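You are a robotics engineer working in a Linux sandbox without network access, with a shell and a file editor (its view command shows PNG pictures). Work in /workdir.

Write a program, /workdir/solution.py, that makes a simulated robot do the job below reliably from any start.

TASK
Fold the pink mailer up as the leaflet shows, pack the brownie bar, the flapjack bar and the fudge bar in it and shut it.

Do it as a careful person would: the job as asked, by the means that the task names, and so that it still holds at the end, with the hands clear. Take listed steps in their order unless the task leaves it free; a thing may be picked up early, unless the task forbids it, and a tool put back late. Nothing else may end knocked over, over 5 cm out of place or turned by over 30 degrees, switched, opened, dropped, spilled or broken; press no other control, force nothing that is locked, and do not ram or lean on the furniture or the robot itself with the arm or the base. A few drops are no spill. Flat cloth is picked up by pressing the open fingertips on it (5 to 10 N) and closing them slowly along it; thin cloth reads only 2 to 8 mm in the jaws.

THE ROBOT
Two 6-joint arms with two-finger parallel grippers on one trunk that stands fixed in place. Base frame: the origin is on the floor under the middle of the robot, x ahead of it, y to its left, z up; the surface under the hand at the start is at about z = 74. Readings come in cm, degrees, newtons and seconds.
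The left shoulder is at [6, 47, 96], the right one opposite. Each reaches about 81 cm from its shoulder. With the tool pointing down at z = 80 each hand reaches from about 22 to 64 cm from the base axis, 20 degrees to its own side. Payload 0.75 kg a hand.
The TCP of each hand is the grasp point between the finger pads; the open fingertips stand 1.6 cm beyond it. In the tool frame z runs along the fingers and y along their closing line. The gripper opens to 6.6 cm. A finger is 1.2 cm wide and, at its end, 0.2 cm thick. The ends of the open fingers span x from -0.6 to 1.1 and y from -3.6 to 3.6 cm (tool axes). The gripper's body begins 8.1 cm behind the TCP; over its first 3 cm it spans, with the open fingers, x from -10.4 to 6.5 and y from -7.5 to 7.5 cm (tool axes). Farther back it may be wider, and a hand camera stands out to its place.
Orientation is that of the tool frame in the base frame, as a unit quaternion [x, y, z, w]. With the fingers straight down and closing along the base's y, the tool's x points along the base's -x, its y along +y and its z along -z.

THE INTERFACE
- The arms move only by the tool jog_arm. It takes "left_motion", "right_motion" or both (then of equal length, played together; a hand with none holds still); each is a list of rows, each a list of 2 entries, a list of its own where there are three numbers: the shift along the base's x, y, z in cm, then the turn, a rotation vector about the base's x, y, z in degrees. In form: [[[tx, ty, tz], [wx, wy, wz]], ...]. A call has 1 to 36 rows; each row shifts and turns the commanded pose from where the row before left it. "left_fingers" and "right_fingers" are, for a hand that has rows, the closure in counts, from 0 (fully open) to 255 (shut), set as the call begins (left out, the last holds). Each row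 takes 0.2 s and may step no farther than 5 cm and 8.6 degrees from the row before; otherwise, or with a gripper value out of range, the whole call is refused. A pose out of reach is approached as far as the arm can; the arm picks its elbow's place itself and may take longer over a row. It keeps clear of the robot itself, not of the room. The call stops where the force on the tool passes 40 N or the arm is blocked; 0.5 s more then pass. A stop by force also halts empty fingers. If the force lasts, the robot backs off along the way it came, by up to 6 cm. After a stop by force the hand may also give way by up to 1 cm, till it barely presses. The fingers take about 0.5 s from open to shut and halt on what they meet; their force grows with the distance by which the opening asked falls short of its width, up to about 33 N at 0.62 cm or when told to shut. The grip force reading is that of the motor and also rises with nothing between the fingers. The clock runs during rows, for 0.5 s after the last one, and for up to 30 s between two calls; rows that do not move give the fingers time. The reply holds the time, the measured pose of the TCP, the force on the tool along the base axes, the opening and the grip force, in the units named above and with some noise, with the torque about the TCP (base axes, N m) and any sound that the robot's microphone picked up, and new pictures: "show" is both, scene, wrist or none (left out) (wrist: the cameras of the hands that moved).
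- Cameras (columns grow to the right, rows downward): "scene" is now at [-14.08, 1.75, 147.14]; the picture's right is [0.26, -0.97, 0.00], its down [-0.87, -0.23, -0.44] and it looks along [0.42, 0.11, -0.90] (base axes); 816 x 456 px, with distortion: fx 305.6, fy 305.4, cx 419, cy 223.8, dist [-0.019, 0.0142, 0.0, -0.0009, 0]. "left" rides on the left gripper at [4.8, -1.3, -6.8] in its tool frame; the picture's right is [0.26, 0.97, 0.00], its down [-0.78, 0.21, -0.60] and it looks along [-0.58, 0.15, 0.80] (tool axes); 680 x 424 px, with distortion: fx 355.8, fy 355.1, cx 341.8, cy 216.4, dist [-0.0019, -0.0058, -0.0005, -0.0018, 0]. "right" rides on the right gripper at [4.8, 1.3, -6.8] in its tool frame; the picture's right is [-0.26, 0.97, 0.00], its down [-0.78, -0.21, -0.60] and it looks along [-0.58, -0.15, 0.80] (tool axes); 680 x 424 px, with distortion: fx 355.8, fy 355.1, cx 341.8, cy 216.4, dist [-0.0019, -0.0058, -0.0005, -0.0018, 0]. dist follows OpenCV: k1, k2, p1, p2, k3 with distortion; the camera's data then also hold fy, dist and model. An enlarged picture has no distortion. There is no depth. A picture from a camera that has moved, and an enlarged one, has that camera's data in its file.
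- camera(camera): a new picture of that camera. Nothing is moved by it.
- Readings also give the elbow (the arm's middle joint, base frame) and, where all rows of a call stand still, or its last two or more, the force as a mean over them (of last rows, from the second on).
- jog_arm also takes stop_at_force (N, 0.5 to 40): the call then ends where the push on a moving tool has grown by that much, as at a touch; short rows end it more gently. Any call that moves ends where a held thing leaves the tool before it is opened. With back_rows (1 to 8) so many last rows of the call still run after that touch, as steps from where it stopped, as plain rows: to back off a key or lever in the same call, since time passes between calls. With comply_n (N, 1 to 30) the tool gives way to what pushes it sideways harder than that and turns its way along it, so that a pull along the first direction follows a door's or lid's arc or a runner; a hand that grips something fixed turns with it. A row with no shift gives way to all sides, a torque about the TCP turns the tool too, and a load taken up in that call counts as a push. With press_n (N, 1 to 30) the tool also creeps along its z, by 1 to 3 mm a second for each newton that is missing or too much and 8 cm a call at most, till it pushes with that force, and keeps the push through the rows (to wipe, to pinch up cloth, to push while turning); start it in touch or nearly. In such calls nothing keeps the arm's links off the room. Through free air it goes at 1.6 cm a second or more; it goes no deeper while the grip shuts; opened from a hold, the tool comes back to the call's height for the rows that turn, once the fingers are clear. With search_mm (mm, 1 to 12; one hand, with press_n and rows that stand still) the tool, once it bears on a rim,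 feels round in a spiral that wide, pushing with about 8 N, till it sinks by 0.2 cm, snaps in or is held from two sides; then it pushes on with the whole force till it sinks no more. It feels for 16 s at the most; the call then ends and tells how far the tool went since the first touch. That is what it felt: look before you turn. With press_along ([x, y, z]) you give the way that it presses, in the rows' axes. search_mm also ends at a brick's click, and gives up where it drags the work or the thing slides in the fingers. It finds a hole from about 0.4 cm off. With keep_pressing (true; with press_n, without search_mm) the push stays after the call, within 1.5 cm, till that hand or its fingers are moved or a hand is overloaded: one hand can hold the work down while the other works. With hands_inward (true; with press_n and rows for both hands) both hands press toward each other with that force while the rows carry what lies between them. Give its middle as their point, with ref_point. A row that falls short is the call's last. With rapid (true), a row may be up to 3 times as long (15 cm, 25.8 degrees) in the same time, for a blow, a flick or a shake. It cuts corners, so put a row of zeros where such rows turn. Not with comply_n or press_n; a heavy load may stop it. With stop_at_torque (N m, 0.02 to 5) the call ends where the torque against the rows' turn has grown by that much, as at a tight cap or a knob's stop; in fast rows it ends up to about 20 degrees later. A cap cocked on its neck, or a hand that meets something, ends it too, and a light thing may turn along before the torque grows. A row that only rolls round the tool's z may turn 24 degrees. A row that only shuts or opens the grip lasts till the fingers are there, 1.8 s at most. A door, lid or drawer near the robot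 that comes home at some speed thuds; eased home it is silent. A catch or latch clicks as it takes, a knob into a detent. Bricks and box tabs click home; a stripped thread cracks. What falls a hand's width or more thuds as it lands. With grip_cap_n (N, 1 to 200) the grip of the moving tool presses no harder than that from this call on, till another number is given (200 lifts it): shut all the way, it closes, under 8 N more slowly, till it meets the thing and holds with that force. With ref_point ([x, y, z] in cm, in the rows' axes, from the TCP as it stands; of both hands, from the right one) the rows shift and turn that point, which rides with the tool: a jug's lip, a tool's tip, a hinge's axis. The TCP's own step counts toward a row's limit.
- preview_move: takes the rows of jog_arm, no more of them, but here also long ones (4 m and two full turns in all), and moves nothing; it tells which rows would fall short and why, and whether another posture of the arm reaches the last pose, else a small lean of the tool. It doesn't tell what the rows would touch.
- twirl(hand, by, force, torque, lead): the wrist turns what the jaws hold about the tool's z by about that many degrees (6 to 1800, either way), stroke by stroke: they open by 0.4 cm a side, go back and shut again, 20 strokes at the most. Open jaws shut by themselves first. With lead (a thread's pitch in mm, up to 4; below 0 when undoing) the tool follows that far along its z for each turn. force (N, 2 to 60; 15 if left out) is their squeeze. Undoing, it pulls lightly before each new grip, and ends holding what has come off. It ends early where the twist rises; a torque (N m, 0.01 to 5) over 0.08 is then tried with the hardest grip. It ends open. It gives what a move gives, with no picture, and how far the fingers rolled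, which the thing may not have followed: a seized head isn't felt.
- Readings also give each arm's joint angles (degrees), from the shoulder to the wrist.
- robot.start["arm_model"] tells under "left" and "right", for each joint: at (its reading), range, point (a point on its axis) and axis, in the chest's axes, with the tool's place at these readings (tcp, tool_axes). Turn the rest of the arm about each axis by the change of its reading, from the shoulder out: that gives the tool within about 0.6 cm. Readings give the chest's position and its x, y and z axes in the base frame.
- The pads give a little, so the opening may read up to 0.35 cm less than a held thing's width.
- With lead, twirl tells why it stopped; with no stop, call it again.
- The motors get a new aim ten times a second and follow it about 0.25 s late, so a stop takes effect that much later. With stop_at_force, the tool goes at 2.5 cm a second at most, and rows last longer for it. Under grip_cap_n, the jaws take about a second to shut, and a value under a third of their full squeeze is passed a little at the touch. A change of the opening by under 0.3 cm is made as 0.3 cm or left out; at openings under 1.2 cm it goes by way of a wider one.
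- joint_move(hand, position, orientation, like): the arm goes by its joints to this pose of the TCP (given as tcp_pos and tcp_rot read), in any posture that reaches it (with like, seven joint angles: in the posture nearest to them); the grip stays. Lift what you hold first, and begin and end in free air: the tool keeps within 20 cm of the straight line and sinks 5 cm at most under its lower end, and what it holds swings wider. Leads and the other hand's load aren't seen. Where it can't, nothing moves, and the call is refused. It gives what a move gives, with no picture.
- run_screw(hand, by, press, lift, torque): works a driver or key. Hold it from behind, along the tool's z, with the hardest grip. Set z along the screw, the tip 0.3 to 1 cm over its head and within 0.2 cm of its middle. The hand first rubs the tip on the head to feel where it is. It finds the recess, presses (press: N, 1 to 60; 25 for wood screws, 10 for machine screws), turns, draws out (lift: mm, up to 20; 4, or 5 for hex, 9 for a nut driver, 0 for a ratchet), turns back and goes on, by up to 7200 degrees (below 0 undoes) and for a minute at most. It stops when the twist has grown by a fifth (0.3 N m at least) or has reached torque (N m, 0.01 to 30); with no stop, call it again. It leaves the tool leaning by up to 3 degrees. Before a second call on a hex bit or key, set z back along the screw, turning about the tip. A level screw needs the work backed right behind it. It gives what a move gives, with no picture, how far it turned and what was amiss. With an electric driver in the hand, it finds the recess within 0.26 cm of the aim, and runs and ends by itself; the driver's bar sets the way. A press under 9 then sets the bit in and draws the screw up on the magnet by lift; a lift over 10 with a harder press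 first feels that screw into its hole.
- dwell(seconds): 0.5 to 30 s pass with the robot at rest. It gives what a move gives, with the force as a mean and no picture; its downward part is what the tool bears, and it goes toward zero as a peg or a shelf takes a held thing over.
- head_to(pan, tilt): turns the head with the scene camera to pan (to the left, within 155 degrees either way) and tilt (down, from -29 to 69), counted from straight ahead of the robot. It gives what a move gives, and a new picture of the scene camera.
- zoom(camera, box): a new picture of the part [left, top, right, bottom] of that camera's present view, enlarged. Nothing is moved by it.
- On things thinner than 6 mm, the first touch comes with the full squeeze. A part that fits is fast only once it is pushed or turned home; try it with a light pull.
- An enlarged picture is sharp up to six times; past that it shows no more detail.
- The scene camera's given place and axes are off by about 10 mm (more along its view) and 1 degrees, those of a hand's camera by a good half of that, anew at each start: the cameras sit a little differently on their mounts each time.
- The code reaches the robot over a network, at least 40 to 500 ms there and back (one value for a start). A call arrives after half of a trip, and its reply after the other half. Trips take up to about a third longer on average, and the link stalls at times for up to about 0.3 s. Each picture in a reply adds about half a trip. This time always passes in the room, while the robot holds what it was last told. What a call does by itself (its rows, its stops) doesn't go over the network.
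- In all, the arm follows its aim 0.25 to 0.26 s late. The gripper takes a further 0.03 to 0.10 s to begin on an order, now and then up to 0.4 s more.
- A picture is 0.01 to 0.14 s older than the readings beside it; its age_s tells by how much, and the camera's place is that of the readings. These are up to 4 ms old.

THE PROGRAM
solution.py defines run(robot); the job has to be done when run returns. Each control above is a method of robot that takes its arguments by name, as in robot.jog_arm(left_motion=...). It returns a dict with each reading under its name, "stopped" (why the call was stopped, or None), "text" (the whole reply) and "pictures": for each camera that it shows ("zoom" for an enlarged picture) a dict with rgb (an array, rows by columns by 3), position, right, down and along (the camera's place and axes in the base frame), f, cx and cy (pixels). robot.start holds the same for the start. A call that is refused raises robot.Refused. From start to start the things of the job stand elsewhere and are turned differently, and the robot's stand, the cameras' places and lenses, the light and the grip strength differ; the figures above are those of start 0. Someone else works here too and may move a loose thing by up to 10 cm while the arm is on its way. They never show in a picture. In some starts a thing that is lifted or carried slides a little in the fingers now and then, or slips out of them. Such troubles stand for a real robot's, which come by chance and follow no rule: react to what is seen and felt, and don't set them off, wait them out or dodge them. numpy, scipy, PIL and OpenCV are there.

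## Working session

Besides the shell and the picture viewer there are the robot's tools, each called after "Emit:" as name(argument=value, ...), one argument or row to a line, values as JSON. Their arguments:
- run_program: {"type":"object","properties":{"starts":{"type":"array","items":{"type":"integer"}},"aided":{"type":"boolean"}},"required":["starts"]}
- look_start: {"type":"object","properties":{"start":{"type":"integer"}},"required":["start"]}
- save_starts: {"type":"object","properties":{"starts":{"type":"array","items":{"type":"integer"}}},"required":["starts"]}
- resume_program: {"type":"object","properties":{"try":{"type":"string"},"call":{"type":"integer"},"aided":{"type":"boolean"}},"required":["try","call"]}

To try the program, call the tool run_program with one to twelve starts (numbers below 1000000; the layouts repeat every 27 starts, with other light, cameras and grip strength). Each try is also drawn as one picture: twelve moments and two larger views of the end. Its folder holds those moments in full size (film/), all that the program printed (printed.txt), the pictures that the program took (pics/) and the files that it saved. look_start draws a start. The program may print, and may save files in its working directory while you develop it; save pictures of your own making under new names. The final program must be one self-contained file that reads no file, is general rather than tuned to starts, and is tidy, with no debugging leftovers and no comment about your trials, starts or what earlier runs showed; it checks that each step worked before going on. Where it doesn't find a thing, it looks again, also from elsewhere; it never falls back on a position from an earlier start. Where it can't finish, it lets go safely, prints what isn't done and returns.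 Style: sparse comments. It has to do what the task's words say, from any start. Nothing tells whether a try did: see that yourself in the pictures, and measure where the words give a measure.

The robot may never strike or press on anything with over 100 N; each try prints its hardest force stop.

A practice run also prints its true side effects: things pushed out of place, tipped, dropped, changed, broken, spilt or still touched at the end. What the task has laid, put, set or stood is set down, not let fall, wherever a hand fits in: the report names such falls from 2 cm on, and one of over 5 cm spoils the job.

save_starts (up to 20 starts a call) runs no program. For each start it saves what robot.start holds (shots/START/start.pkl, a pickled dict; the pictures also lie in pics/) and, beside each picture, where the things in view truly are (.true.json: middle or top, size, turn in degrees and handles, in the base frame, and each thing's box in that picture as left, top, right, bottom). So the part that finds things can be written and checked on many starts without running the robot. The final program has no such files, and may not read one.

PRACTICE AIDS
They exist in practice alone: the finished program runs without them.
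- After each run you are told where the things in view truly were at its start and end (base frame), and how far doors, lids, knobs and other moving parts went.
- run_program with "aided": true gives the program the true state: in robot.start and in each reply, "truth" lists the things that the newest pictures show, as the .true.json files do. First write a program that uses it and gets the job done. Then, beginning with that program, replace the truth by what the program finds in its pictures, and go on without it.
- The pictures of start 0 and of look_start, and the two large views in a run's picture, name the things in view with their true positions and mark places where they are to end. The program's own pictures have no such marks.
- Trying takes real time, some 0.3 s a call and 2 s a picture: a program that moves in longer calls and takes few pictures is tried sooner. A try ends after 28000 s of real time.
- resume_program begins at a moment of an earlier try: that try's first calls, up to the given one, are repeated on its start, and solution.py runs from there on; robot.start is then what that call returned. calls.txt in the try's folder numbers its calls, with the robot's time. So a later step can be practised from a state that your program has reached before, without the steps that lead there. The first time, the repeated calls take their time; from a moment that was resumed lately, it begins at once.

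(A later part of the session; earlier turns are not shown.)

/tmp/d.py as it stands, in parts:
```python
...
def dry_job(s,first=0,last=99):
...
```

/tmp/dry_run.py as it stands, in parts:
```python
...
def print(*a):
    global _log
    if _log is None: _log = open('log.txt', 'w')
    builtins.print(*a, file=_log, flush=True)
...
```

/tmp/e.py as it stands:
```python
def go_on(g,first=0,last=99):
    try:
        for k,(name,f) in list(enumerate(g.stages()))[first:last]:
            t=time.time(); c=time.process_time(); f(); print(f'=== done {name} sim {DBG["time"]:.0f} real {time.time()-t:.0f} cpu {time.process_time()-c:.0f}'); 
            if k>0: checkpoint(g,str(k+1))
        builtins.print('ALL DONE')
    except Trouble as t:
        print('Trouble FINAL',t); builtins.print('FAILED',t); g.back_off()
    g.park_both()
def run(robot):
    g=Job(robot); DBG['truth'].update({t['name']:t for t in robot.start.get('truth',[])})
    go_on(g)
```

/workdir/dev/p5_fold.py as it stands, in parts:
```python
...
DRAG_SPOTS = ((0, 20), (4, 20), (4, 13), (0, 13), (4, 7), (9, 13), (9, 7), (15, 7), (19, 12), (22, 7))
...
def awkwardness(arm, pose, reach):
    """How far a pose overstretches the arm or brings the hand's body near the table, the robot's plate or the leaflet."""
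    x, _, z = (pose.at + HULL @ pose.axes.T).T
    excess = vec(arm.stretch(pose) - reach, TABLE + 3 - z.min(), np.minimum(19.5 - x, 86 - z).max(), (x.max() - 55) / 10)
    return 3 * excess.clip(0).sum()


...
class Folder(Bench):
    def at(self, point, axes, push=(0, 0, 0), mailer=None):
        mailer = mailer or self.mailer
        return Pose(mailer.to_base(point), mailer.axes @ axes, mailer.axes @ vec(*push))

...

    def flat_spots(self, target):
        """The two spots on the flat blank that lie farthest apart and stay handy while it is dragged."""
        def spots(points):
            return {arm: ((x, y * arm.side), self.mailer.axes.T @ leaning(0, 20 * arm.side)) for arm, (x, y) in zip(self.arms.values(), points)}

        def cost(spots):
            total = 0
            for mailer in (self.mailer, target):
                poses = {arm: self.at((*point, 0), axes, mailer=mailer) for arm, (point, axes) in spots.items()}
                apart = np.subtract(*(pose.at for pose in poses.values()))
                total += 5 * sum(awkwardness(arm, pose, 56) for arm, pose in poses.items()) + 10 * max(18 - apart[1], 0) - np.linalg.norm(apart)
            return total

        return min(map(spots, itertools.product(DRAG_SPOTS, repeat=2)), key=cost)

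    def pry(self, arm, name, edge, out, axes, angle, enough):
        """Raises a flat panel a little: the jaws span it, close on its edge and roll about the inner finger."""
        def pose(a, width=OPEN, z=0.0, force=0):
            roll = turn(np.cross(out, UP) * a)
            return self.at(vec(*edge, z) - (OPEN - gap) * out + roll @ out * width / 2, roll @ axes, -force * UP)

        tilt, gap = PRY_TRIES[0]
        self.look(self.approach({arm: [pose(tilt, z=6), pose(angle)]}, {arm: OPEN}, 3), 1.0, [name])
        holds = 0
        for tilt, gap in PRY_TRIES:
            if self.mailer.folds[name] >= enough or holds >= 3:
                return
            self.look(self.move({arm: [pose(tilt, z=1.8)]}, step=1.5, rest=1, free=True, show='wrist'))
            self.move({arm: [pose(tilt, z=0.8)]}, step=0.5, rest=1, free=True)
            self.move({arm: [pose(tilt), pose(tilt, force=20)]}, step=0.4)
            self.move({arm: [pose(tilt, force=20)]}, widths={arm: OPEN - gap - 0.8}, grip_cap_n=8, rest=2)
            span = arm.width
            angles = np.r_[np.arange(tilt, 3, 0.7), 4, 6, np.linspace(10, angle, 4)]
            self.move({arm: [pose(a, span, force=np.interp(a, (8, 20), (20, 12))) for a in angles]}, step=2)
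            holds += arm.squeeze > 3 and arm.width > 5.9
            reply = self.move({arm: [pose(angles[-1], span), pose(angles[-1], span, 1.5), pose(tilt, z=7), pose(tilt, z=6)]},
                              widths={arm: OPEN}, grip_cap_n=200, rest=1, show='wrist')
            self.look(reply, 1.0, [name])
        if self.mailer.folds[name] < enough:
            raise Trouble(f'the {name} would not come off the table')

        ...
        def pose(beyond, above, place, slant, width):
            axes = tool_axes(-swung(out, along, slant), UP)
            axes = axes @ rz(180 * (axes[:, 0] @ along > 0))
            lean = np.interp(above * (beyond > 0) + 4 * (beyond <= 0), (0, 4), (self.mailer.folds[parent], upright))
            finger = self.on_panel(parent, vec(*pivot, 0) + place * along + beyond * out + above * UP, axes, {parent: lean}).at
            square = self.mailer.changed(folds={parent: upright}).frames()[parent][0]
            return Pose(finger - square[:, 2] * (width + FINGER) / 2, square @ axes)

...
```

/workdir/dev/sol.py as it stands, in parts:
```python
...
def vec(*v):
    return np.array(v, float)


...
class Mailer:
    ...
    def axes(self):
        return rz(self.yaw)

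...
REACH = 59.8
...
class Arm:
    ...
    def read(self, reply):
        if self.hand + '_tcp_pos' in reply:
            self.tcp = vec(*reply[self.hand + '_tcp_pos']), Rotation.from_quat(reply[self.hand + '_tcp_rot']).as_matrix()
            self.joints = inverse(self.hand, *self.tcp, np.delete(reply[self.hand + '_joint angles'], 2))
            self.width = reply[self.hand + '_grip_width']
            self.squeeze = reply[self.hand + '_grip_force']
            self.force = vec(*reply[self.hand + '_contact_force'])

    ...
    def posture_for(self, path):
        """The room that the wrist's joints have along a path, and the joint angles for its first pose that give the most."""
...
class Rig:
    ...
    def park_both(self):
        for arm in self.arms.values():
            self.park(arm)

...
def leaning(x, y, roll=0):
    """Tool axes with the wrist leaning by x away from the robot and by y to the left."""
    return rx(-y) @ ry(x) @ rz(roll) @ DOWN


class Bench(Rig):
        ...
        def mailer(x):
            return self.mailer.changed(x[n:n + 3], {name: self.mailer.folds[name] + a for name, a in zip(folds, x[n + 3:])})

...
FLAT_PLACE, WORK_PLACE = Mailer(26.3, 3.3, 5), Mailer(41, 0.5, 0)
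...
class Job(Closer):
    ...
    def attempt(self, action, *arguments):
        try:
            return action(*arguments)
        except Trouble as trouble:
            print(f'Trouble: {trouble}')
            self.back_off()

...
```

```bash
cd /workdir; cat dev/p7_bars.py dev/p8_lid.py dev/p9_job.py
```

```text
# ---------------------------------------------------------------- the bars

GRIP_HEIGHT = 0.6
# Each bar's Y in the box, and the hand's lean that keeps its fingers off the side wall.
SLOTS = {'brownie': (4.85, -12), 'fudge': (-5.35, 12), 'flapjack': (-0.5, 0)}


def on_table(bar):
    return Pose(vec(bar[0], bar[1], TABLE), rz(bar[2]))


def gripping(bar, pitch, lean=0):
    """The hand's pose on a bar, whose own pose is that of the middle of its underside."""
    return Pose(bar.at + GRIP_HEIGHT * bar.axes[:, 2], bar.axes @ leaning(pitch, lean, 180))


class Packer(Walls):

    def sight(self, arm, reply):
        picture = Picture(reply['pictures'][arm.hand])
        picture.lens = arm.lens_at(arm.joints)
        return picture

    def spot_bar(self, name, overview):
        """Looks for a bar in the head's picture, and then with each hand's camera."""
        bar = find_bar(overview, name)
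        for arm, (x, y, roll) in itertools.product(self.arms.values(), ((30, 6, 180), (32, 30, 0), (40, 36, 150), (34, 44, 90))):
            if bar is None:
                path = [Pose(vec(x, y * arm.side, TABLE + z), leaning(0, 0, roll * arm.side)) for z in (25, 24)]
                self.go(arm, path)
                bar = find_bar(self.sight(arm, self.move({arm: path}, widths={arm: OPEN}, show='wrist')), name)
                self.park(arm)
        if bar is None:
            raise Trouble(f'the {name} bar is not to be seen')
        return bar

    def plan_grip(self, arm, bar, way, pitches, turns):
        """The handiest turn, pitch and lean of the hand for taking a bar along this way, and the hand's path."""
        def path(flip, pitch, lean, turned):
            grip = gripping(on_table(bar + vec(0, 0, flip)), pitch, lean)
            onward = [gripping(Pose(pose.at, pose.axes @ rz(turned)), pitch) for pose in way]
            return [grip.shifted(7 * UP + 2 * grip.axes[:, 0]), grip, grip.shifted(3 * UP)] + onward

        def cost(choice):
            hover, grip, *_, last = path(*choice)
            return (awkwardness(arm, hover, 58) + awkwardness(arm, grip, 56.5) + awkwardness(arm, last, 58)
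                    + 0.02 * abs(choice[1] + 12) + 0.15 * abs(choice[2]))

        for choice in sorted(itertools.product((0, 180), pitches, (0, 8, -8, 15, -15), turns), key=cost)[:60]:
            if max(map(arm.stretch, path(*choice))) < REACH - 0.5 and arm.posture_for(path(*choice))[0] > 4:
                return choice[:3], path(*choice)
        raise Trouble('a bar lies out of reach')

    @contextlib.contextmanager
    def lifted(self, name, bar, way, pitches, turns=(0,)):
        """Takes a bar up, and gives the arm, its pitch and its further path. On trouble, a bar that is still held is laid back."""
        arm = self.arms['left' if bar[1] > 0 else 'right']
        (flip, pitch, lean), path = self.plan_grip(arm, bar, way, pitches, turns)
        reply = self.approach({arm: path}, {arm: OPEN}, 3)
        for height in (2.2, 0):
            seen = find_bar(self.sight(arm, reply), name)
            if seen is None or np.hypot(*(seen - bar)[:2]) > 1 + 1.5 * height or abs(wrap(seen[2] - bar[2], 180)) > 15:
                raise Trouble(f'the {name} bar has moved')
            print('   bar', name, seen, seen - bar, round(find_bar.score, 2), flip, pitch, lean)
            bar = vec(seen[0], seen[1], bar[2] + wrap(seen[2] - bar[2], 180))
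            grip = gripping(on_table(bar + vec(0, 0, flip)), pitch, lean)
            reply = self.move({arm: [grip.shifted(height * UP)]}, step=1.2, rest=1, free=height > 0, show='wrist' if height else None)
        self.move({arm: [grip]}, widths={arm: 0}, grip_cap_n=4.5, rest=7)
        try:
            self.move({arm: [grip.shifted(3 * UP)]}, step=1.0, holding=True)
            if abs(arm.width - BARS[name][1] + 0.1) > 0.5:
                raise Trouble(f'the {name} bar is not in the hand')
            yield arm, pitch, path[3:]
        except Trouble:
            if arm.width > BARS[name][1] - 0.4 and arm.squeeze > 2.5:
                height = 9 if np.linalg.norm(arm.goal.at - grip.at) > 5 else 3
                self.lay_bar(arm, name, [pose.shifted((TABLE + height - pose.at[2]) * UP) for pose in (arm.goal, grip)] + [grip])
            raise

    def lay_bar(self, arm, name, path):
        """Leads a bar down this path, lets go and leaves."""
        self.move({arm: path[:-1] + [path[-1].shifted(0.8 * UP)]}, step=1.2, holding=True, rest=1)
        self.move({arm: [path[-1].shifted(np.zeros(3), -UP)]}, step=0.3, rest=1)
        self.move({arm: path[-1:]}, widths={arm: BARS[name][1] + 0.6}, grip_cap_n=200, rest=2)
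        self.move({arm: [path[-1].shifted(UP), path[-1].shifted(-9 * path[-1].axes[:, 2])]}, step=1.5)

    def shift_bar(self, name, bar, spot):
        way = [on_table(spot).shifted(3 * UP), on_table(spot)]
        with self.lifted(name, bar, way, range(-40, 41, 4), (0, 180)) as (arm, _, path):
            self.move({arm: path[:1]}, step=2, holding=True)
            self.lay_bar(arm, name, path[1:])

    def slide_in_hand(self, picture, name, bar):
        """How far a held bar is from its expected pose: along itself, upward and in pitch."""
        def frame(x):
            return bar.axes @ ry(x[2]), bar.at + bar.axes @ (vec(x[0], 0, x[1] + GRIP_HEIGHT) + ry(x[2]) @ vec(0, 0, BARS[name][2] - GRIP_HEIGHT))

        x = fit_bar(picture, name, frame, vec(1, 0.5, 10))
        print('   in hand', x)
        return x

    def pack_bar(self, name, bar):
        """Lays a bar in its slot, and tells where the hand's camera then sees it."""
        y, lean = SLOTS[name]
        side = np.sign(bar[1])

        def slot(x, z):
            return self.at((x, y, CARD + BARS[name][1] / 2 * sind(abs(lean)) + z), rx(-lean))

        beside = self.at((-2, 22 * side, 0), rz(-25 * side))
        way = [beside.shifted(3 * UP), beside.shifted(8.5 * UP), slot(-0.3, 8.2), slot(0, 0.8)]
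        with self.lifted(name, bar, way, (-12, -16)) as (arm, pitch, path):
            reply = self.move({arm: path[:3]}, step=2, holding=True, rest=1, show='wrist')
            held = arm.pose.axes @ leaning(pitch, 0, 180).T
            along, down, droop = self.slide_in_hand(self.sight(arm, reply), name, Pose(arm.pose.at - GRIP_HEIGHT * held[:, 2], held))
            if abs(along) > 1.5 or abs(droop) > 10:
                raise Trouble(f'the {name} bar slid in the fingers')
            self.lay_bar(arm, name, [gripping(slot(x - along, z), pitch) for x, z in ((0, 7), (0, 3), (0.3, 0))])
        return find_bar(self.sight(arm, self.withdraw(arm, by=3, widths={arm: OPEN}, show='wrist')), name)


# ---------------------------------------------------------------- the lid

WING_SWEEP = ((3.6, -1.8, 17, 25, 4.6), (4, 0, 17, 25, 4.6), (3.7, 1.7, 17, 25, 4.6), (3, 3, 17, 25, 4.6), (1.8, 3.8, 17.2, 25, 4.6),
              (0, 3.9, 17.5, 25, 4.6), (0, 3.8, 17.5, 25, 3.8), (-1.8, 3.5, 18, 25, 3.8), (-1.8, 0.25, 18, 25, 0.3),
              (-1.8, 6.2, 18, 25, OPEN), (-1.8, 6.2, 18, 25, OPEN))


class Closer(Packer):

    def fold_tuck(self, arm, most=135):
        axes = tool_axes(-swung(arm.side * EY, EX, 25), UP)
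        axes = axes @ rz(180 * (axes[:, 0] @ EX < 0))

        def pose(angle):
            return self.on_panel('tuck', (28, 6.9 * arm.side, 0), axes, {'tuck': angle})

        start, rest = self.mailer.folds['tuck'], 0.55 * (most - 8)
        there = [pose(angle) for angle in np.linspace(start, most, 10)]
        self.approach({arm: [there[0].shifted(-4 * there[0].axes[:, 2])] + there}, {arm: 4}, 3, None)
        self.move({arm: there[:1]}, step=1.2, free=True)
        self.move({arm: there[:1]}, widths={arm: 0}, rest=3)
        self.move({arm: there[1:]}, step=1.5)
        self.move({arm: [pose(angle) for angle in np.linspace(most, rest, 6)]}, step=1.5)
        self.fold({'tuck': rest})
        self.move({arm: [pose(rest)]}, widths={arm: 2.5}, rest=1)
        self.withdraw(arm, by=9, step=1.5)

    @contextlib.contextmanager
    def side_held(self, arm):
        """Holds the box by a finished side wall, and gives the hand's pose."""
        grip = self.at((-2.4, 9.33 * arm.side, 4.3), leaning(-26, 0, 180))
        self.approach({arm: [grip.shifted(-4.5 * grip.axes[:, 2]), grip]}, {arm: 3}, 3, None)
        self.move({arm: [grip]}, step=1.2, free=True)
        self.move({arm: [grip]}, widths={arm: 0}, grip_cap_n=20, rest=5)
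        if not 0.3 < arm.width < 1:
            raise Trouble('the side wall is not in the hand')
        yield grip
        self.move({arm: [arm.goal]}, widths={arm: 3}, grip_cap_n=200, rest=1)
        self.withdraw(arm, by=8)

    def slide_box(self, target):
        arm = self.arms['left']
        with self.side_held(arm) as grip:
            self.move({arm: [carried(grip, self.mailer, target, 'floor')]}, step=0.8, rest=1)
            self.mailer = self.mailer.changed(self.mailer.way_to(target))

    def turn_wing(self, arm, holder):
        with self.side_held(holder):
            self.hem(arm, arm.hand + ' wing', EX, WING_SWEEP, {}, 8 if self.mailer.folds[arm.hand + ' wing'] > 45 else 1.5)

    def shut_lid(self, arm):
        """Takes the lid's corner between the jaws, which bend the tuck in while they bring the lid down."""
        def ends(lid, tuck):
            folds = {'lid': lid, 'tuck': tuck}
            return [self.on_panel(name, (x, 3 * arm.side, -0.3), DOWN, folds).at for name, x in (('lid', 21), ('tuck', 27.8))]

        def pose(lid, tuck, width=None, turned=0, force=0):
            on_lid, on_tuck = ends(lid, tuck)
            side = self.mailer.axes[:, 1]
            across = turn(side * turned) @ unit(on_tuck - on_lid)
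            axes = tool_axes(-swung(np.cross(side, across), side * arm.side, np.interp(lid, (0, 50), (60, 20))), across)
            axes = axes @ rz(180 * (axes[:, 0] @ side * arm.side < 0))
            return Pose(on_lid + across * (width or np.linalg.norm(on_tuck - on_lid)) / 2, axes, -force * UP)

        def span(tuck):
            return np.linalg.norm(np.subtract(*ends(0, tuck)))

        start, rest = self.mailer.folds['lid'], self.mailer.folds['tuck']
        down = [pose(lid, rest, OPEN) for lid in np.linspace(start, 46, 7)]
        tucking = [pose(lid, 112) for lid in np.linspace(46, 69, 5)]
        home = [pose(lid, 112, OPEN, turned) for lid, turned in ((69, 0), (72, 10), (78, 22), (85, 33), (90, 40))]
        self.approach({arm: [down[0].shifted(-5 * down[0].axes[:, 2])] + down + tucking + home}, {arm: OPEN}, 6, None)
        self.move({arm: down}, step=1.0, free=True)
        self.fold({'lid': 46})
        for tuck in np.linspace(rest, 112, 4)[1:]:
            self.move({arm: [pose(46, tuck)]}, widths={arm: span(tuck)}, step=1.0)
        self.fold({'tuck': 112})
        self.move({arm: tucking}, step=0.7, free=True)
        self.fold({'lid': 69})
        for width in (5.4, OPEN):
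            self.move({arm: [pose(69, 112, width)]}, widths={arm: width}, step=1.0)
        self.fold({'lid': 90, 'tuck': 90})
        self.move({arm: home + [pose(90, 112, OPEN, 40, 4)]}, step=0.7, rest=1)
        self.let_go(arm)


# ---------------------------------------------------------------- the job

FLAT_PLACE, WORK_PLACE = Mailer(26.3, 3.3, 5), Mailer(41, 0.5, 0)
WORK_AREA = ((18, -33), (57, -33), (57, 36), (18, 36))
PARKING = tuple(itertools.product((42, 31, 46, 35, 50), (43, 47)))
WALLS = ['back', 'front']
EARS = [f'{hand} {end} ear' for hand in SIDE for end in WALLS]
SIDE_SHAPES = ((0, 0, 10), (45, 3, 12), (35, 40, 15), (45, 40, 15), (55, 40, 15), (50, 50, 50), (90, 90, 90))


def corners(name, bar):
    return bar[:2] + np.array(list(itertools.product((-0.5, 0.5), repeat=2))) * BARS[name][:2] @ rz(bar[2])[:2, :2].T


def handy(bar):
    return 28 < bar[0] < 53


class Job(Closer):

    def back_off(self):
        """Lets go of whatever the hands hold or press on, and takes them off it."""
        for arm in self.arms.values():
            if not arm.parked:
                with contextlib.suppress(Trouble):
                    self.move({arm: [arm.goal.shifted(np.zeros(3))]}, widths={arm: arm.width + 1}, grip_cap_n=200, rest=2)
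                    self.let_go(arm)

    def attempt(self, action, *arguments):
        try:
            return action(*arguments)
        except Trouble as trouble:
            print(f'Trouble: {trouble}')
            self.back_off()

    def tries(self, complaint, done, count=3):
        """Counts the tries at a step until it is done."""
        for n in range(count):
            if done():
                return
            yield n
        if not done():
            raise Trouble(complaint)

    def folded(self, name, least):
        return lambda: self.mailer.folds[name] >= least

    def bring(self, place, slack):
        """Moves the mailer to a place, unless it lies near enough."""
        for _ in range(4):
            folds = self.mailer.folds
            if (np.abs(self.mailer.way_to(place)) < slack).all() or 10 < folds['left outer'] < 75:
                return
            if folds['left outer'] >= 75:
                self.attempt(self.slide_box, place)
            else:
                self.attempt(self.drag, place, self.outer_spots(*self.arms.values()) if folds['back'] > 20 else self.flat_spots(place))
            self.survey()

    def get_bearings(self):
        self.find_mounts(self.robot.start['pictures'])
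        for _ in self.tries('the arms could not be checked against the blank', lambda: self.views):
            self.find_mailer()
            self.attempt(self.calibrate, FIRST_VIEWS, (3, 2, 1.4, 0.8, 0.5, 0.25))

    def clearance(self, name, bar):
        """How far a bar lies from the mailer and from where the hands work on it."""
        area = cv2.convexHull(np.float32(np.concatenate([WORK_AREA, *(o[:, :2] for o in self.mailer.outlines().values())])))
        return -max(cv2.pointPolygonTest(area, tuple(corner), True) for corner in corners(name, bar))

    def lay_aside(self, name, bars):
        def room(spot):
            others = [np.hypot(*(spot - bar)[:2]) for other, bar in bars.items() if other != name and bar is not None]
            return min(self.clearance(name, spot), 1) + min([13, *others])

        side = np.sign(bars[name][1])
        self.shift_bar(name, bars[name], max((vec(x, y * side, -40 * side) for x, y in PARKING), key=room))

    def clear_table(self):
        """Lays the bars aside that are in the way of the folding."""
        for _ in range(8):
            picture = self.overview()
            bars = {name: self.spot_bar(name, picture) for name in BARS}
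            in_the_way = [name for name, bar in bars.items() if self.clearance(name, bar) < 0 or not handy(bar)]
            if not in_the_way:
                return
            self.attempt(self.lay_aside, max(in_the_way, key=lambda name: abs(bars[name][1])), bars)
        raise Trouble('the bars could not be laid aside')

    def stand_walls(self):
        self.survey()
        for _ in self.tries('the blank could not be laid ready', lambda: len(self.lays) > 1):
            self.bring(FLAT_PLACE, (0.8, 2, 3))
            self.attempt(self.calibrate, CLOSE_VIEWS, (0.9, 0.6, 0.3, 0.15))
        checkpoint(self, 'b')
        for _ in self.tries('the back wall does not stand', self.folded('back', 65)):
            self.bring(FLAT_PLACE, (1.5, 3, 5))
            self.attempt(self.raise_back, WORK_PLACE)
            self.survey(['back', 'left back ear', 'right back ear'], [{'back': angle} for angle in (0, 30, 60, 85)])
        checkpoint(self, 'c')
        for _ in self.tries('the front wall does not stand', self.folded('front', 70)):
            self.bring(WORK_PLACE, (1.2, 2.5, 4))
            self.attempt(self.raise_front)
            self.survey(WALLS + EARS)

    def turn_ears(self):
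        for (arm, holder), end in itertools.product(itertools.permutations(self.arms.values()), WALLS):
            ear = f'{arm.hand} {end} ear'
            for _ in self.tries(f'the {ear} is not turned in', self.folded(ear, 75)):
                self.bring(WORK_PLACE, (1.0, 2.5, 4))
                self.attempt(self.turn_ear, arm, holder, end)
                self.survey(WALLS + EARS)

    def square_walls(self, arm):
        for end in WALLS * 3:
            if self.mailer.folds[end] < 86:
                self.attempt(self.square_wall, arm, end)
                self.survey(WALLS)

    def lock_side(self, arm, holder):
        outer, top, inner = names = side_folds(arm)
        first = self.mailer.folds[side_folds(holder)[0]] < 75

        def creased():
            return self.mailer.folds[outer] > 25 and self.mailer.folds[top] + self.mailer.folds[inner] > 35

        def work(action):
            self.bring(WORK_PLACE, (1.5, 3, 5))
            if first and self.mailer.folds[outer] < 75:
                self.square_walls(holder)
            self.attempt(action, arm, holder)
            self.survey(names + WALLS * first, [dict(zip(names, shape)) for shape in SIDE_SHAPES])
            if self.mailer.folds[outer] >= 75:
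                self.fold(dict.fromkeys(names, 90))

        for _ in self.tries(f'the {arm.hand} wall could not be creased', creased):
            work(self.crease_side)
        checkpoint(self, 'g' + arm.hand[0])
        self.clicks = 0
        for _ in self.tries(f'the {arm.hand} wall is not locked', lambda: self.mailer.folds[outer] >= 75 and self.clicks, 4):
            work(self.close_side)

    def in_box(self, bar):
        return bar is not None and (np.abs(self.mailer.from_base((*bar[:2], TABLE))[:2]) < (3.5, 8)).all()

    def pack(self, name):
        for _ in range(6):
            self.bring(WORK_PLACE, (2, 4, 6))
            picture = self.overview()
            bar = self.spot_bar(name, picture)
            if not handy(bar):
                self.attempt(self.lay_aside, name, {other: find_bar(picture, other) for other in BARS} | {name: bar})
            elif self.in_box(bar) or self.in_box(self.attempt(self.pack_bar, name, bar)):
                return
            self.survey()
        raise Trouble(f'the {name} bar is not packed')

    def shut(self):
        left, right = self.arms.values()
        self.survey(['lid'])
        for _ in self.tries('the tuck is not folded', self.folded('tuck', 35)):
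            self.bring(WORK_PLACE, (1.5, 4, 6))
            self.attempt(self.fold_tuck, left)
            self.survey(['lid', 'tuck'])
        self.fold({'tuck': 66})
        for arm, holder in ((left, right), (right, left)):
            wing = arm.hand + ' wing'
            for _ in self.tries(f'the {wing} is not folded in', self.folded(wing, 88)):
                self.attempt(self.turn_wing, arm, holder)
                self.survey(['lid', wing])
        checkpoint(self, 'k')
        for _ in self.tries('the lid is not shut', self.folded('lid', 82)):
            self.attempt(self.shut_lid, left)
            self.survey(['lid'], [{'lid': 45, 'tuck': 66}, {'lid': 70, 'tuck': 100}])

    def stages(self):
        left, right = self.arms.values()
        return [('finding the blank', self.get_bearings), ('laying the bars aside', self.clear_table),
                ('raising the front and back walls', self.stand_walls), ('turning the ears in', self.turn_ears),
                ('the left side wall', lambda: self.lock_side(left, right)), ('the right side wall', lambda: self.lock_side(right, left)),
                *((f'packing the {name} bar', lambda name=name: self.pack(name)) for name in SLOTS), ('shutting the lid', self.shut)]


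def run(robot):
    job = Job(robot)
    stages = job.stages()
    try:
        while stages:
            stages[0][1]()
            stages.pop(0)
        print('The mailer is folded, packed and shut.')
    except Trouble as trouble:
        job.back_off()
        print(f'Stopped: {trouble}. Not done: {", ".join(name for name, _ in stages)}.')
    with contextlib.suppress(Trouble):
        job.park_both()
```

```bash
cd /workdir; cat dev/debug.py dev/build.sh dev/ls.sh dev/lg.sh dev/dry.sh; cat /tmp/d.py /tmp/d3.py
```

```text
# ======================= debugging =======================
import builtins, pickle, os, time
np.set_printoptions(precision=2, suppress=True, linewidth=200)
_log = None
def print(*a):
    global _log
    if _log is None: _log = open('log.txt', 'w')
    builtins.print(*a, file=_log, flush=True)
SHORT={'front wall':'F','back wall':'B','lid':'Lid','tuck flap':'T','left front ear':'lfe','right front ear':'rfe','left back ear':'lbe','right back ear':'rbe','left outer wall':'lo','left wall top':'lt','left inner wall':'li','right outer wall':'ro','right wall top':'rt','right inner wall':'ri','left lid wing':'lw','right lid wing':'rw'}
LONG={'front wall':'front','back wall':'back','lid':'lid','tuck flap':'tuck'}
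for _s in SIDE:
    LONG.update({f'{_s} front ear':f'{_s} front ear',f'{_s} back ear':f'{_s} back ear',f'{_s} outer wall':f'{_s} outer',f'{_s} wall top':f'{_s} top',f'{_s} inner wall':f'{_s} inner',f'{_s} lid wing':f'{_s} wing'})
DBG=dict(n=0,truth={},time=0,pic=0,quiet=False)
def truth_line(T):
    m=T.get('pink mailer')
    return (f"[{m['centre']} {wrap(m['yaw']+90):.0f} t{m['tilt']}] " if m else '')+' '.join(f"{v}={T['pink mailer '+k]['now']:.{int(abs(T['pink mailer '+k]['now'])<10)}f}" for k,v in SHORT.items() if 'pink mailer '+k in T and abs(T['pink mailer '+k]['now'])>=0.3)
def true_mailer():
    T=DBG['truth']; m=T['pink mailer']
    return Mailer(*m['centre'][:2],wrap(m['yaw']+90),{v:T['pink mailer '+k]['now'] for k,v in LONG.items() if 'pink mailer '+k in T})
_call=Rig.call
def _dbg_call(self,name,**k):
    r=_call(self,name,**k); DBG['n']+=1; DBG['time']=r.get('time',DBG['time'])
    s=f"#{DBG['n']} t{DBG['time']:.0f} {name[:4]}"
    M=getattr(self,'mailer',None)
    for h,a in self.arms.items():
        if h+'_motion' in k or k.get('hand')==h:
            p=a.pose.at; e=p-a.goal.at
            if M: p=M.from_base(p); e=e@M.axes
            s+=f" | {h[0]} {p} e{e} F{(a.force@M.axes if M else a.force).round(0)} w{a.width:.2f}/{a.squeeze:.0f}"
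    if r.get('stopped'): s+=' STOP '+r['stopped'][:90]
    for key in r:
        if 'out of reach' in key: s+=' !!'+key[:30]+str(r[key])[:80]
        if 'sound' in key or 'heard' in key: s+=f' {key}:{r[key]}'
    import re
    for m in re.findall(r'[^\n]*(?:lick|thud|crack|sound)[^\n]*',r.get('text','')): s+=' HEARD '+m[:100]
    if r.get('pictures') and r.get('truth'):
        T={t['name']:t for t in r['truth']}; DBG['truth'].update(T); s+='\n      ## '+truth_line(T)
    if r.get('stopped') or not DBG['quiet'] and name!='joint_move': print(s)
    return r
Rig.call=_dbg_call
def checkpoint(rig,name):
    robot=rig.robot; rig.robot=None
    pickle.dump((rig,dict(DBG)),open(f'ck_{name}.pkl','wb')); rig.robot=robot
    print(f'=== checkpoint {name} at call',DBG['n'])
def restore(robot,path):
    rig,d=pickle.load(open(path,'rb')); DBG.update(d); rig.robot=robot
    for a in rig.arms.values(): a.__dict__.setdefault('push',np.zeros(3))
    return rig
import sys as _sys, types as _types
_m=_sys.modules['sol_dbg']=_types.ModuleType('sol_dbg')
for _k,_v in list(globals().items()):
    if isinstance(_v,type) and _v.__module__==__name__: _v.__module__='sol_dbg'; setattr(_m,_k,_v)
def draw(picture,lens,mailer,name):
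    im=np.ascontiguousarray(picture.rgb).copy()
    for o in mailer.outlines().values():
        for a,b in zip(o,np.roll(o,-1,0)):
            P=a+(b-a)*np.linspace(0,1,12)[:,None]; P=P[lens.depth(P)>2]
            if len(P)>1: cv2.polylines(im,[np.round(lens.project(P)*8).astype(np.int32)],False,(0,255,0),1,cv2.LINE_AA,3)
    cv2.imwrite(f"{DBG['n']:03d}_{name}.png",im[...,::-1])
def snap(rig,centre=(0,0,3),w=70,name='z'):
    """scene zoom round a point of the mailer frame"""
    if 'scene' not in DBG: DBG['scene']=Lens.of(rig.call('camera',camera='scene')['pictures']['scene'])
    c=DBG['scene'].project(rig.mailer.to_base(centre))[0]
    return rig.call('zoom',camera='scene',box=[int(c[0]-w),int(c[1]-w*.62),int(c[0]+w),int(c[1]+w*.62)])

# ---- clearance warnings for every motion, by the believed mailer
def _loft(secs,d):
    P=[]
    for a,b in zip(secs,secs[1:]):
        a,b=np.array(a,float),np.array(b,float)
        for t in np.linspace(0,1,int(abs(a[0]-b[0])/d)+2):
            z,x0,x1,y0,y1=a+(b-a)*t
            xs=np.linspace(x0,x1,int(abs(x1-x0)/d)+2); ys=np.linspace(y0,y1,int(abs(y1-y0)/d)+2)
            P+=[(x,y,z) for x in xs for y in (y0,y1)]+[(x,y,z) for y in ys for x in (x0,x1)]
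    return np.array(P)
_F=_loft([(1.6,-.25,.75,0,.16),(-4,-2.2,2.45,.48,2.5),(-5.2,-2.7,2.8,.58,2.55),(-7.3,-2.5,2.5,.65,2.6)],1.0)
_B={'rail':_loft([(-7.3,-2.5,2,-7.5,7.5),(-10,-2.5,2,-7.5,7.5)],1.4),'d405':_loft([(-9,-10.4,-6,-2.1,2.1),(-13.5,-10.4,-2.5,-2.1,2.1)],1.4),
 'cam':_loft([(-7.5,3.5,6.5,-2.9,2.9),(-9.7,2,6.5,-2.9,2.9)],1.4),'body':_loft([(-10,-3,3,-3.5,3.5),(-23,-3,3,-3.5,3.5)],1.8)}
def _cloud(arm,q,w,fingers):
    p,R=arm.pose_at(q); parts=dict(_B)
    if fingers: parts['fing']=np.r_[_F+[0,w/2,0],_F*[1,-1,1]-[0,w/2,0]]
    C={k:(v-TIP)@R.T+p for k,v in parts.items()}
    pts=forward(arm.hand,q+arm.errors[:6])[2]; d=unit(pts[4]-pts[2]); a=unit(np.cross(d,UP)); b=np.cross(d,a)
    C['fore']=np.array([pts[2]+d*t+3*(a*cosd(k)+b*sind(k)) for t in range(0,31,3) for k in range(0,360,45)])
    return C
def _pd(P,R,t,outline):
    q=(P-t)@R; q=q[np.abs(q[:,2])<2]
    if not len(q): return 9
    a=np.array(outline,float); b=np.roll(a,-1,0); ab=b-a
    u=np.clip(((q[:,None,:2]-a)*ab).sum(2)/(ab*ab).sum(1),0,1)
    d=np.linalg.norm(q[:,None,:2]-(a+u[...,None]*ab),axis=2).min(1)
    cr=((a[:,1]>q[:,None,1])!=(b[:,1]>q[:,None,1]))&(q[:,None,0]<ab[:,0]*(q[:,None,1]-a[:,1])/(ab[:,1]+1e-12)+a[:,0])
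    d[cr.sum(1)%2==1]=0
    return np.hypot(d,q[:,2]).min()
def check_motion(rig,arm,Q,fingers,lim=1.0):
    from scipy.spatial import cKDTree
    other=[a for a in rig.arms.values() if a is not arm][0]
    tree=cKDTree(np.concatenate(list(_cloud(other,other.wanted,other.width,True).values())))
    fr={n:f for n,f in rig.mailer.frames().items() if f[0][2,2]<0.9999}; out={}
    for q in Q:
        for k,P in _cloud(arm,q,arm.width,fingers).items():
            d={'table':P[:,2].min()-TABLE,'plate':np.hypot(np.maximum(P[:,0]-17.3,0),np.maximum(P[:,2]-83.3,0)).min()-1,'leaf':np.linalg.norm(np.c_[0.86*np.maximum(57.5+0.6*(P[:,2]-74)-P[:,0],0),np.maximum(np.abs(P[:,1])-25,0),np.maximum(P[:,2]-101,0)],axis=1).min(),'other':tree.query(P,distance_upper_bound=4)[0].min()-1.5}
            d.update({n:_pd(P,*f,PANELS[n][3]) for n,f in fr.items()})
            for n,v in d.items(): out[k,n]=min(out.get((k,n),9),v)
    s=' '.join(f"{a}/{b.replace('right ','r.').replace('left ','l.')}={v:.1f}" for (a,b),v in sorted(out.items(),key=lambda kv:kv[1]) if v<lim)
    Q=np.array(Q)
    if np.abs(Q[:,[3,5]]).max()>171 or Q[:,4].max()>123 or Q[:,4].min()<-102: s+=f' LIMIT {Q[:,3:].min(0).round()} {Q[:,3:].max(0).round()}'
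    if Q[:,1].max()>66: s+=f' Q2={Q[:,1].max():.0f}'
    if not fingers and np.abs(Q[:,4]).min()<12: s+=' SINGULAR'
    import inspect
    if s: print('   near',arm.hand[0],'jump' if fingers else 'rows','<'.join(f.function for f in inspect.stack(0)[2:5] if f.function not in('run','steps','<module>')),f"B{rig.mailer.folds['back']:.0f}",s[:110])
_jump=Rig.jump
def _dbg_jump(self,arm,joints):
    if DBG.get('check'): check_motion(self,arm,[arm.wanted+(joints-arm.wanted)*t for t in np.linspace(0,1,int(np.abs(joints-arm.wanted).max()/3)+2)],True)
    _jump(self,arm,joints)
Rig.jump=_dbg_jump
_row=Arm.row
def _dbg_row(self,pose):
    r=_row(self,pose); self.__dict__.setdefault('trace',[]).append(self.wanted); return r
Arm.row=_dbg_row
_move=Rig.move
def _dbg_move(self,paths,*a,**k):
    for arm in paths: arm.trace=[]
    r=_move(self,paths,*a,**k)
    if DBG.get('check'):
        for arm in paths: check_motion(self,arm,arm.trace[::2]+arm.trace[-1:],False,DBG.get("lim",0.6))
    return r
Rig.move=_dbg_move
class Dry:
    Refused=KeyError
    """a robot that does just what it is told, for checking paths offline"""
    def __init__(s,rig): s.rig=rig; s.w={h:6.6 for h in SIDE}; s.q={h:a.wanted for h,a in rig.arms.items()}
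    def reply(s):
        r=dict(stopped=None,pictures={},text='')
        for h,q in s.q.items():
            p,R=forward(h,q)[:2]
            r.update({h+'_tcp_pos':p,h+'_tcp_rot':Rotation.from_matrix(R).as_quat(),h+'_joint angles':np.insert(q,2,0),h+'_grip_width':s.w[h],h+'_grip_force':5,h+'_contact_force':[0,0,0],h+'_torque':[0,0,0]})
        return r
    def joint_move(s,hand,like,**k): s.q[hand]=np.delete(like,2); return s.reply()
    def jog_arm(s,**k):
        for h,a in s.rig.arms.items():
            if h+'_motion' in k: s.q[h]=a.wanted
            if h+'_fingers' in k: s.w[h]=6.6*(1-k[h+'_fingers']/255)
        return s.reply()
    def __getattr__(s,n): return lambda **k: s.reply()
def dry(cls,mailer):
    global print,snap
    print=builtins.print; snap=lambda *a,**k:None
    class S: start=pickle.load(open('/workdir/shots/26/start.pkl','rb'))
    g=cls(S); g.mailer=mailer; DBG.update(check=True,quiet=True)
    for a in g.arms.values(): a.wanted=np.r_[PARK,0,80,0]; a.learn_lag=lambda:None
    g.robot=Dry(g); g.survey=lambda *a,**k:[g.park(x) for x in g.arms.values()]; g.look=lambda r,m=0,folds=():g.fold({n:g.mailer.folds[n]+4*(g.mailer.folds[n]<8) for n in folds})
    return g

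def survey(g,offset=(-0.6,-0.3,0.1)):
    """debug stand-in for the estimator: takes the truth, and saves the picture with it"""
    for a in g.arms.values(): g.park(a)
    if isinstance(g.robot,Dry): return
    g.call('camera',camera='scene')
    r=snap(g,(2,0,8),125); m=true_mailer()
    pickle.dump((r['pictures']['zoom'],(m.x,m.y,m.yaw,m.folds),(g.mailer.x,g.mailer.y,g.mailer.yaw,g.mailer.folds)),open(f"sv_{DBG['n']:03d}.pkl",'wb'))
    g.mailer=m.changed(offset)

def report(g,picture,spans,good,bad):
    m=g.mailer; t=true_mailer() if 'pink mailer' in DBG['truth'] else m; sh={v:SHORT[k] for k,v in LONG.items()}
    print('   survey',vec(m.x,m.y,m.yaw),'off',t.way_to(m),(int(good),int(bad)),' '.join(f"{sh[k]}:{m.folds[k]:.0f}" for k in spans))
    pickle.dump((picture.rgb,vars(picture.lens),(t.x,t.y,t.yaw,t.folds),(m.x,m.y,m.yaw,m.folds)),open(f"sw_{DBG['n']:03d}.pkl",'wb'))
#!/bin/bash
cd /workdir; cat dev/p[0-9]_*.py > dev/sol.py
if [ -n "$1" ]; then cat dev/sol.py dev/debug.py "$@" > solution.py; else cp dev/sol.py solution.py; fi
#!/bin/bash
/workdir/dev/lg.sh ${1:-60} "$2" '##|STOP|!!|===|near|look|survey|scene|sound|heard|HEARD|Trouble'
#!/bin/bash
# compact log of the last run (or of the run matching $2): last $1 lines; $3 = grep filter
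d=$(ls -d /workdir/runs/*${2}* | tail -1); echo $d
python3 - "$d" "${1:-40}" "${3:-.}" <<'P'
import sys,re
t=open(sys.argv[1]+'/log.txt').read()
t=re.sub(r'\n +## ',' ## ',t); t=re.sub(r' +',' ',t); t=t.replace('[ ','[').replace(' ]',']').replace('jog_ | ','').replace(', 74.1]',']').replace('np.float64','')
t=re.sub(r'#\d+ t\d+ came.*\n','',t); t=re.sub(r' t\d+ ',' ',t); t=t.replace('. ',' ').replace('.]',']')
t=re.sub(r' \w+=-?[0-2]\.\d\b','',t); t=re.sub(r' arm \[[^\]]*\]','',t); t=t.replace(' {}','').replace(' t0]',']')
L=[l for l in t.split('\n') if l and 'near l rows' not in l and 'near r rows' not in l and re.search(sys.argv[3],l)]
if sys.argv[3]!='.': L=[re.sub(r' [lr] \[.*##',' ##',l) if '##' in l and 'STOP' not in l and '!!' not in l else l for l in L]
print('\n'.join(l[:200] for l in L[-int(sys.argv[2]):]))
P
#!/bin/bash
# dev/dry.sh 'python code using dry(...)': runs solution.py's classes offline
cd /workdir; dev/build.sh /tmp/e.py; (cat solution.py; echo; echo "checkpoint=lambda g,n:builtins.print('==',n)"; echo "$1") > /tmp/dry_run.py; cd /tmp; python3 /tmp/dry_run.py
import json
def dry_job(s,first=0,last=99):
    T={}
    for cam in ('left','right','scene'):
        d=json.load(open(f'/workdir/shots/{s}/pics/000_{cam}.true.json')); d=d if isinstance(d,list) else d['things']
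        T.update({t['name']:t for t in d})
    m=T['pink mailer']; g=dry(Job,Mailer(*m['centre'][:2],wrap(m['yaw']+90))); DBG['lim']=0.5
    B={b:vec(*T[b+' bar']['centre'][:2],T[b+' bar']['yaw']) for b in BARS}
    global find_bar,print
    print=lambda *a:None if str(a[0]).startswith(('   bar','===')) else builtins.print(s,*a)
    def fb(p,n): g.cur=n; return B[n]
    find_bar=fb; find_bar.score=1
    g.sight=lambda a,r:None; g.slide_in_hand=lambda *a:np.zeros(3); g.overview=lambda:g.park_both(); g.check_place=lambda:None
    _lay=g.lay_bar
    def lay(arm,name,path):
        _lay(arm,name,path); p=path[-1]; B[name]=vec(*p.at[:2],np.degrees(np.arctan2(-p.axes[0,1],p.axes[1,1])))
    g.lay_bar=lay
    def cal(st,r):
        try: Bench.calibrate(g,st,r)
        except KeyError: pass
        g.views=[1]; g.lays=g.lays+[1]; g.park_both()
    g.calibrate=cal; g.find_mounts=lambda p:None; g.find_mailer=g.park_both; g.robot.start={'pictures':0}
    _j=g.robot.jog_arm
    def j(**k):
        for h in SIDE:
            if k.get(h+'_fingers')==255 and k.get('grip_cap_n') in(4.5,20): k[h+'_fingers']=closure(BARS[g.cur][1] if k['grip_cap_n']<5 else 0.6); g.clicks=2
        return _j(**k)
    g.robot.jog_arm=j
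    go_on(g,first,last); return g,B
checkpoint=lambda g,n:None
for s in range(27):
    g,B=dry_job(s,0,2); g.attempt(g.drag,FLAT_PLACE,g.flat_spots(FLAT_PLACE)); g.park_both()
    g.mailer=Mailer(41,0.5,0,{'back':89,'front':89}|{k:90 for k in EARS}|{k:90 for a in g.arms.values() for k in side_folds(a)})
    go_on(g,6,9)
```

```bash
cd /workdir; cat dev/ed.py; cat > /tmp/s.py <<'E'
from ed import sub
s=open('/workdir/dev/p5_fold.py').read()
a=s.index('    def flat_spots'); b=s.index('    def pry(')
s=s[:a]+'''    def flat_spots(self, target):
        """The two spots on the flat blank that lie farthest apart and stay handy while it is dragged."""
        def choices(arm):
            for (x, y), lean in itertools.product(DRAG_SPOTS, (0, 10, 20)):
                spot = (x, y * arm.side), self.mailer.axes.T @ leaning(0, lean * arm.side)
                path = [self.at((*spot[0], 0), spot[1], mailer=mailer) for mailer in (self.mailer, target)]
                room = arm.posture_for(path)[0] if max(map(arm.stretch, path)) < REACH else 0
                cost = 5 * sum(awkwardness(arm, pose, 56) for pose in path) + 2 * max(10 - room, 0) + 0.1 * lean
                yield cost, np.array([pose.at - 9 * pose.axes[:, 2] for pose in path]), spot

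        def cost(pair):
            apart = pair[0][1] - pair[1][1]
            return pair[0][0] + pair[1][0] + 10 * (21 - apart[:, 1]).clip(0).sum() - np.linalg.norm(apart, axis=1).sum()

        pair = min(itertools.product(*map(choices, self.arms.values())), key=cost)
        return {arm: choice[2] for arm, choice in zip(self.arms.values(), pair)}

'''+s[b:]
open('/workdir/dev/p5_fold.py','w').write(s)
E
dev/py /tmp/s.py
cat > /tmp/d4.py <<'E'
checkpoint=lambda g,n:None
for s in range(27):
    g,B=dry_job(s,0,1); sp=g.flat_spots(FLAT_PLACE); builtins.print(s,vec(g.mailer.x,g.mailer.y,g.mailer.yaw),[(p,round(float(np.degrees(np.arcsin((g.mailer.axes@R)[1,2]))))) for p,R in sp.values()]); g.attempt(g.drag,FLAT_PLACE,sp); g.park_both()
E
time dev/dry.sh "$(cat /tmp/d.py /tmp/d4.py)" 2>&1 | grep -v "ALL DONE" | cut -c1-170 | head -70
```

```text
def sub(p,*pairs):
    p='/workdir/dev/'+p if '/' not in p else p
    s=open(p).read()
    for a,b in zip(pairs[::2],pairs[1::2]):
        assert s.count(a)==1,(p,a,s.count(a))
        s=s.replace(a,b)
    open(p,'w').write(s)
0 [ 25.7   6.2 -17. ] [((4, 20), -10), ((9, -13), 20)]
1 [ 34.3 -11.7 -22. ] [((4, 20), -10), ((0, -20), 20)]
2 [29.2 -6.9 22. ] [((19, 12), -20), ((0, -20), 10)]
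3 [36.8 16.3 34. ] [((4, 20), -20), ((0, -20), 20)]
3    near r rows drag<attempt B0  SINGULAR
3    near r rows let_go<drag<attempt B0  SINGULAR
4 [25.2  0.2 -5. ] [((4, 20), -20), ((4, -20), 20)]
5 [ 31.8  -8.1 -25. ] [((4, 20), -10), ((4, -20), 20)]
6 [31.2 -0.8  4. ] [((4, 20), -20), ((0, -20), 20)]
7 [33.8  2.4 -4. ] [((4, 20), -20), ((0, -20), 20)]
8 [29.8  2.3 11. ] [((4, 20), -20), ((0, -20), 20)]
9 [31.4  3.8 15. ] [((4, 20), -20), ((0, -20), 20)]
10 [ 26.4  -2.3 -37. ] [((4, 20), -10), ((9, -13), 20)]
11 [ 36.3  -4.7 -21. ] [((4, 20), -10), ((0, -20), 20)]
12 [27.5  1.3 -3. ] [((4, 20), -20), ((0, -20), 20)]
13 [28.7 -1.1 20. ] [((4, 20), -20), ((4, -20), 20)]
14 [28.9  7.9 25. ] [((19, 12), -20), ((0, -20), 10)]
15 [32.6  3.  39. ] [((19, 12), -10), ((0, -20), 10)]
16 [ 32.    8.6 -22. ] [((4, 20), -10), ((4, -20), 20)]
17 [ 27.2 -13.8 -23. ] [((4, 20), -10), ((9, -13), 20)]
18 [31.1 -3.2 32. ] [((19, 12), -20), ((0, -20), 10)]
19 [30.   3.8  7. ] [((4, 20), -20), ((0, -20), 20)]
20 [ 30.   -2.4 -28. ] [((4, 20), -10), ((9, -13), 20)]
21 [32.4  3.3 29. ] [((4, 20), -20), ((0, -20), 10)]
22 [ 34.3  -6.2 -23. ] [((4, 20), -10), ((0, -20), 20)]
23 [28.8  3.7 19. ] [((4, 20), -20), ((4, -20), 20)]
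24 [31.9 10.7  1. ] [((4, 20), -20), ((0, -20), 20)]
25 [ 27.3  -6.3 -10. ] [((4, 20), -10), ((4, -20), 20)]
26 [31.5 -3.   3. ] [((4, 20), -20), ((0, -20), 20)]
real	0m14.464s
user	0m14.383s
sys	0m0.150s
```

```bash
cd /workdir; dev/build.sh /tmp/e.py; cp /tmp/e.py /tmp/d.py dev/
```

```text
(no output)
```

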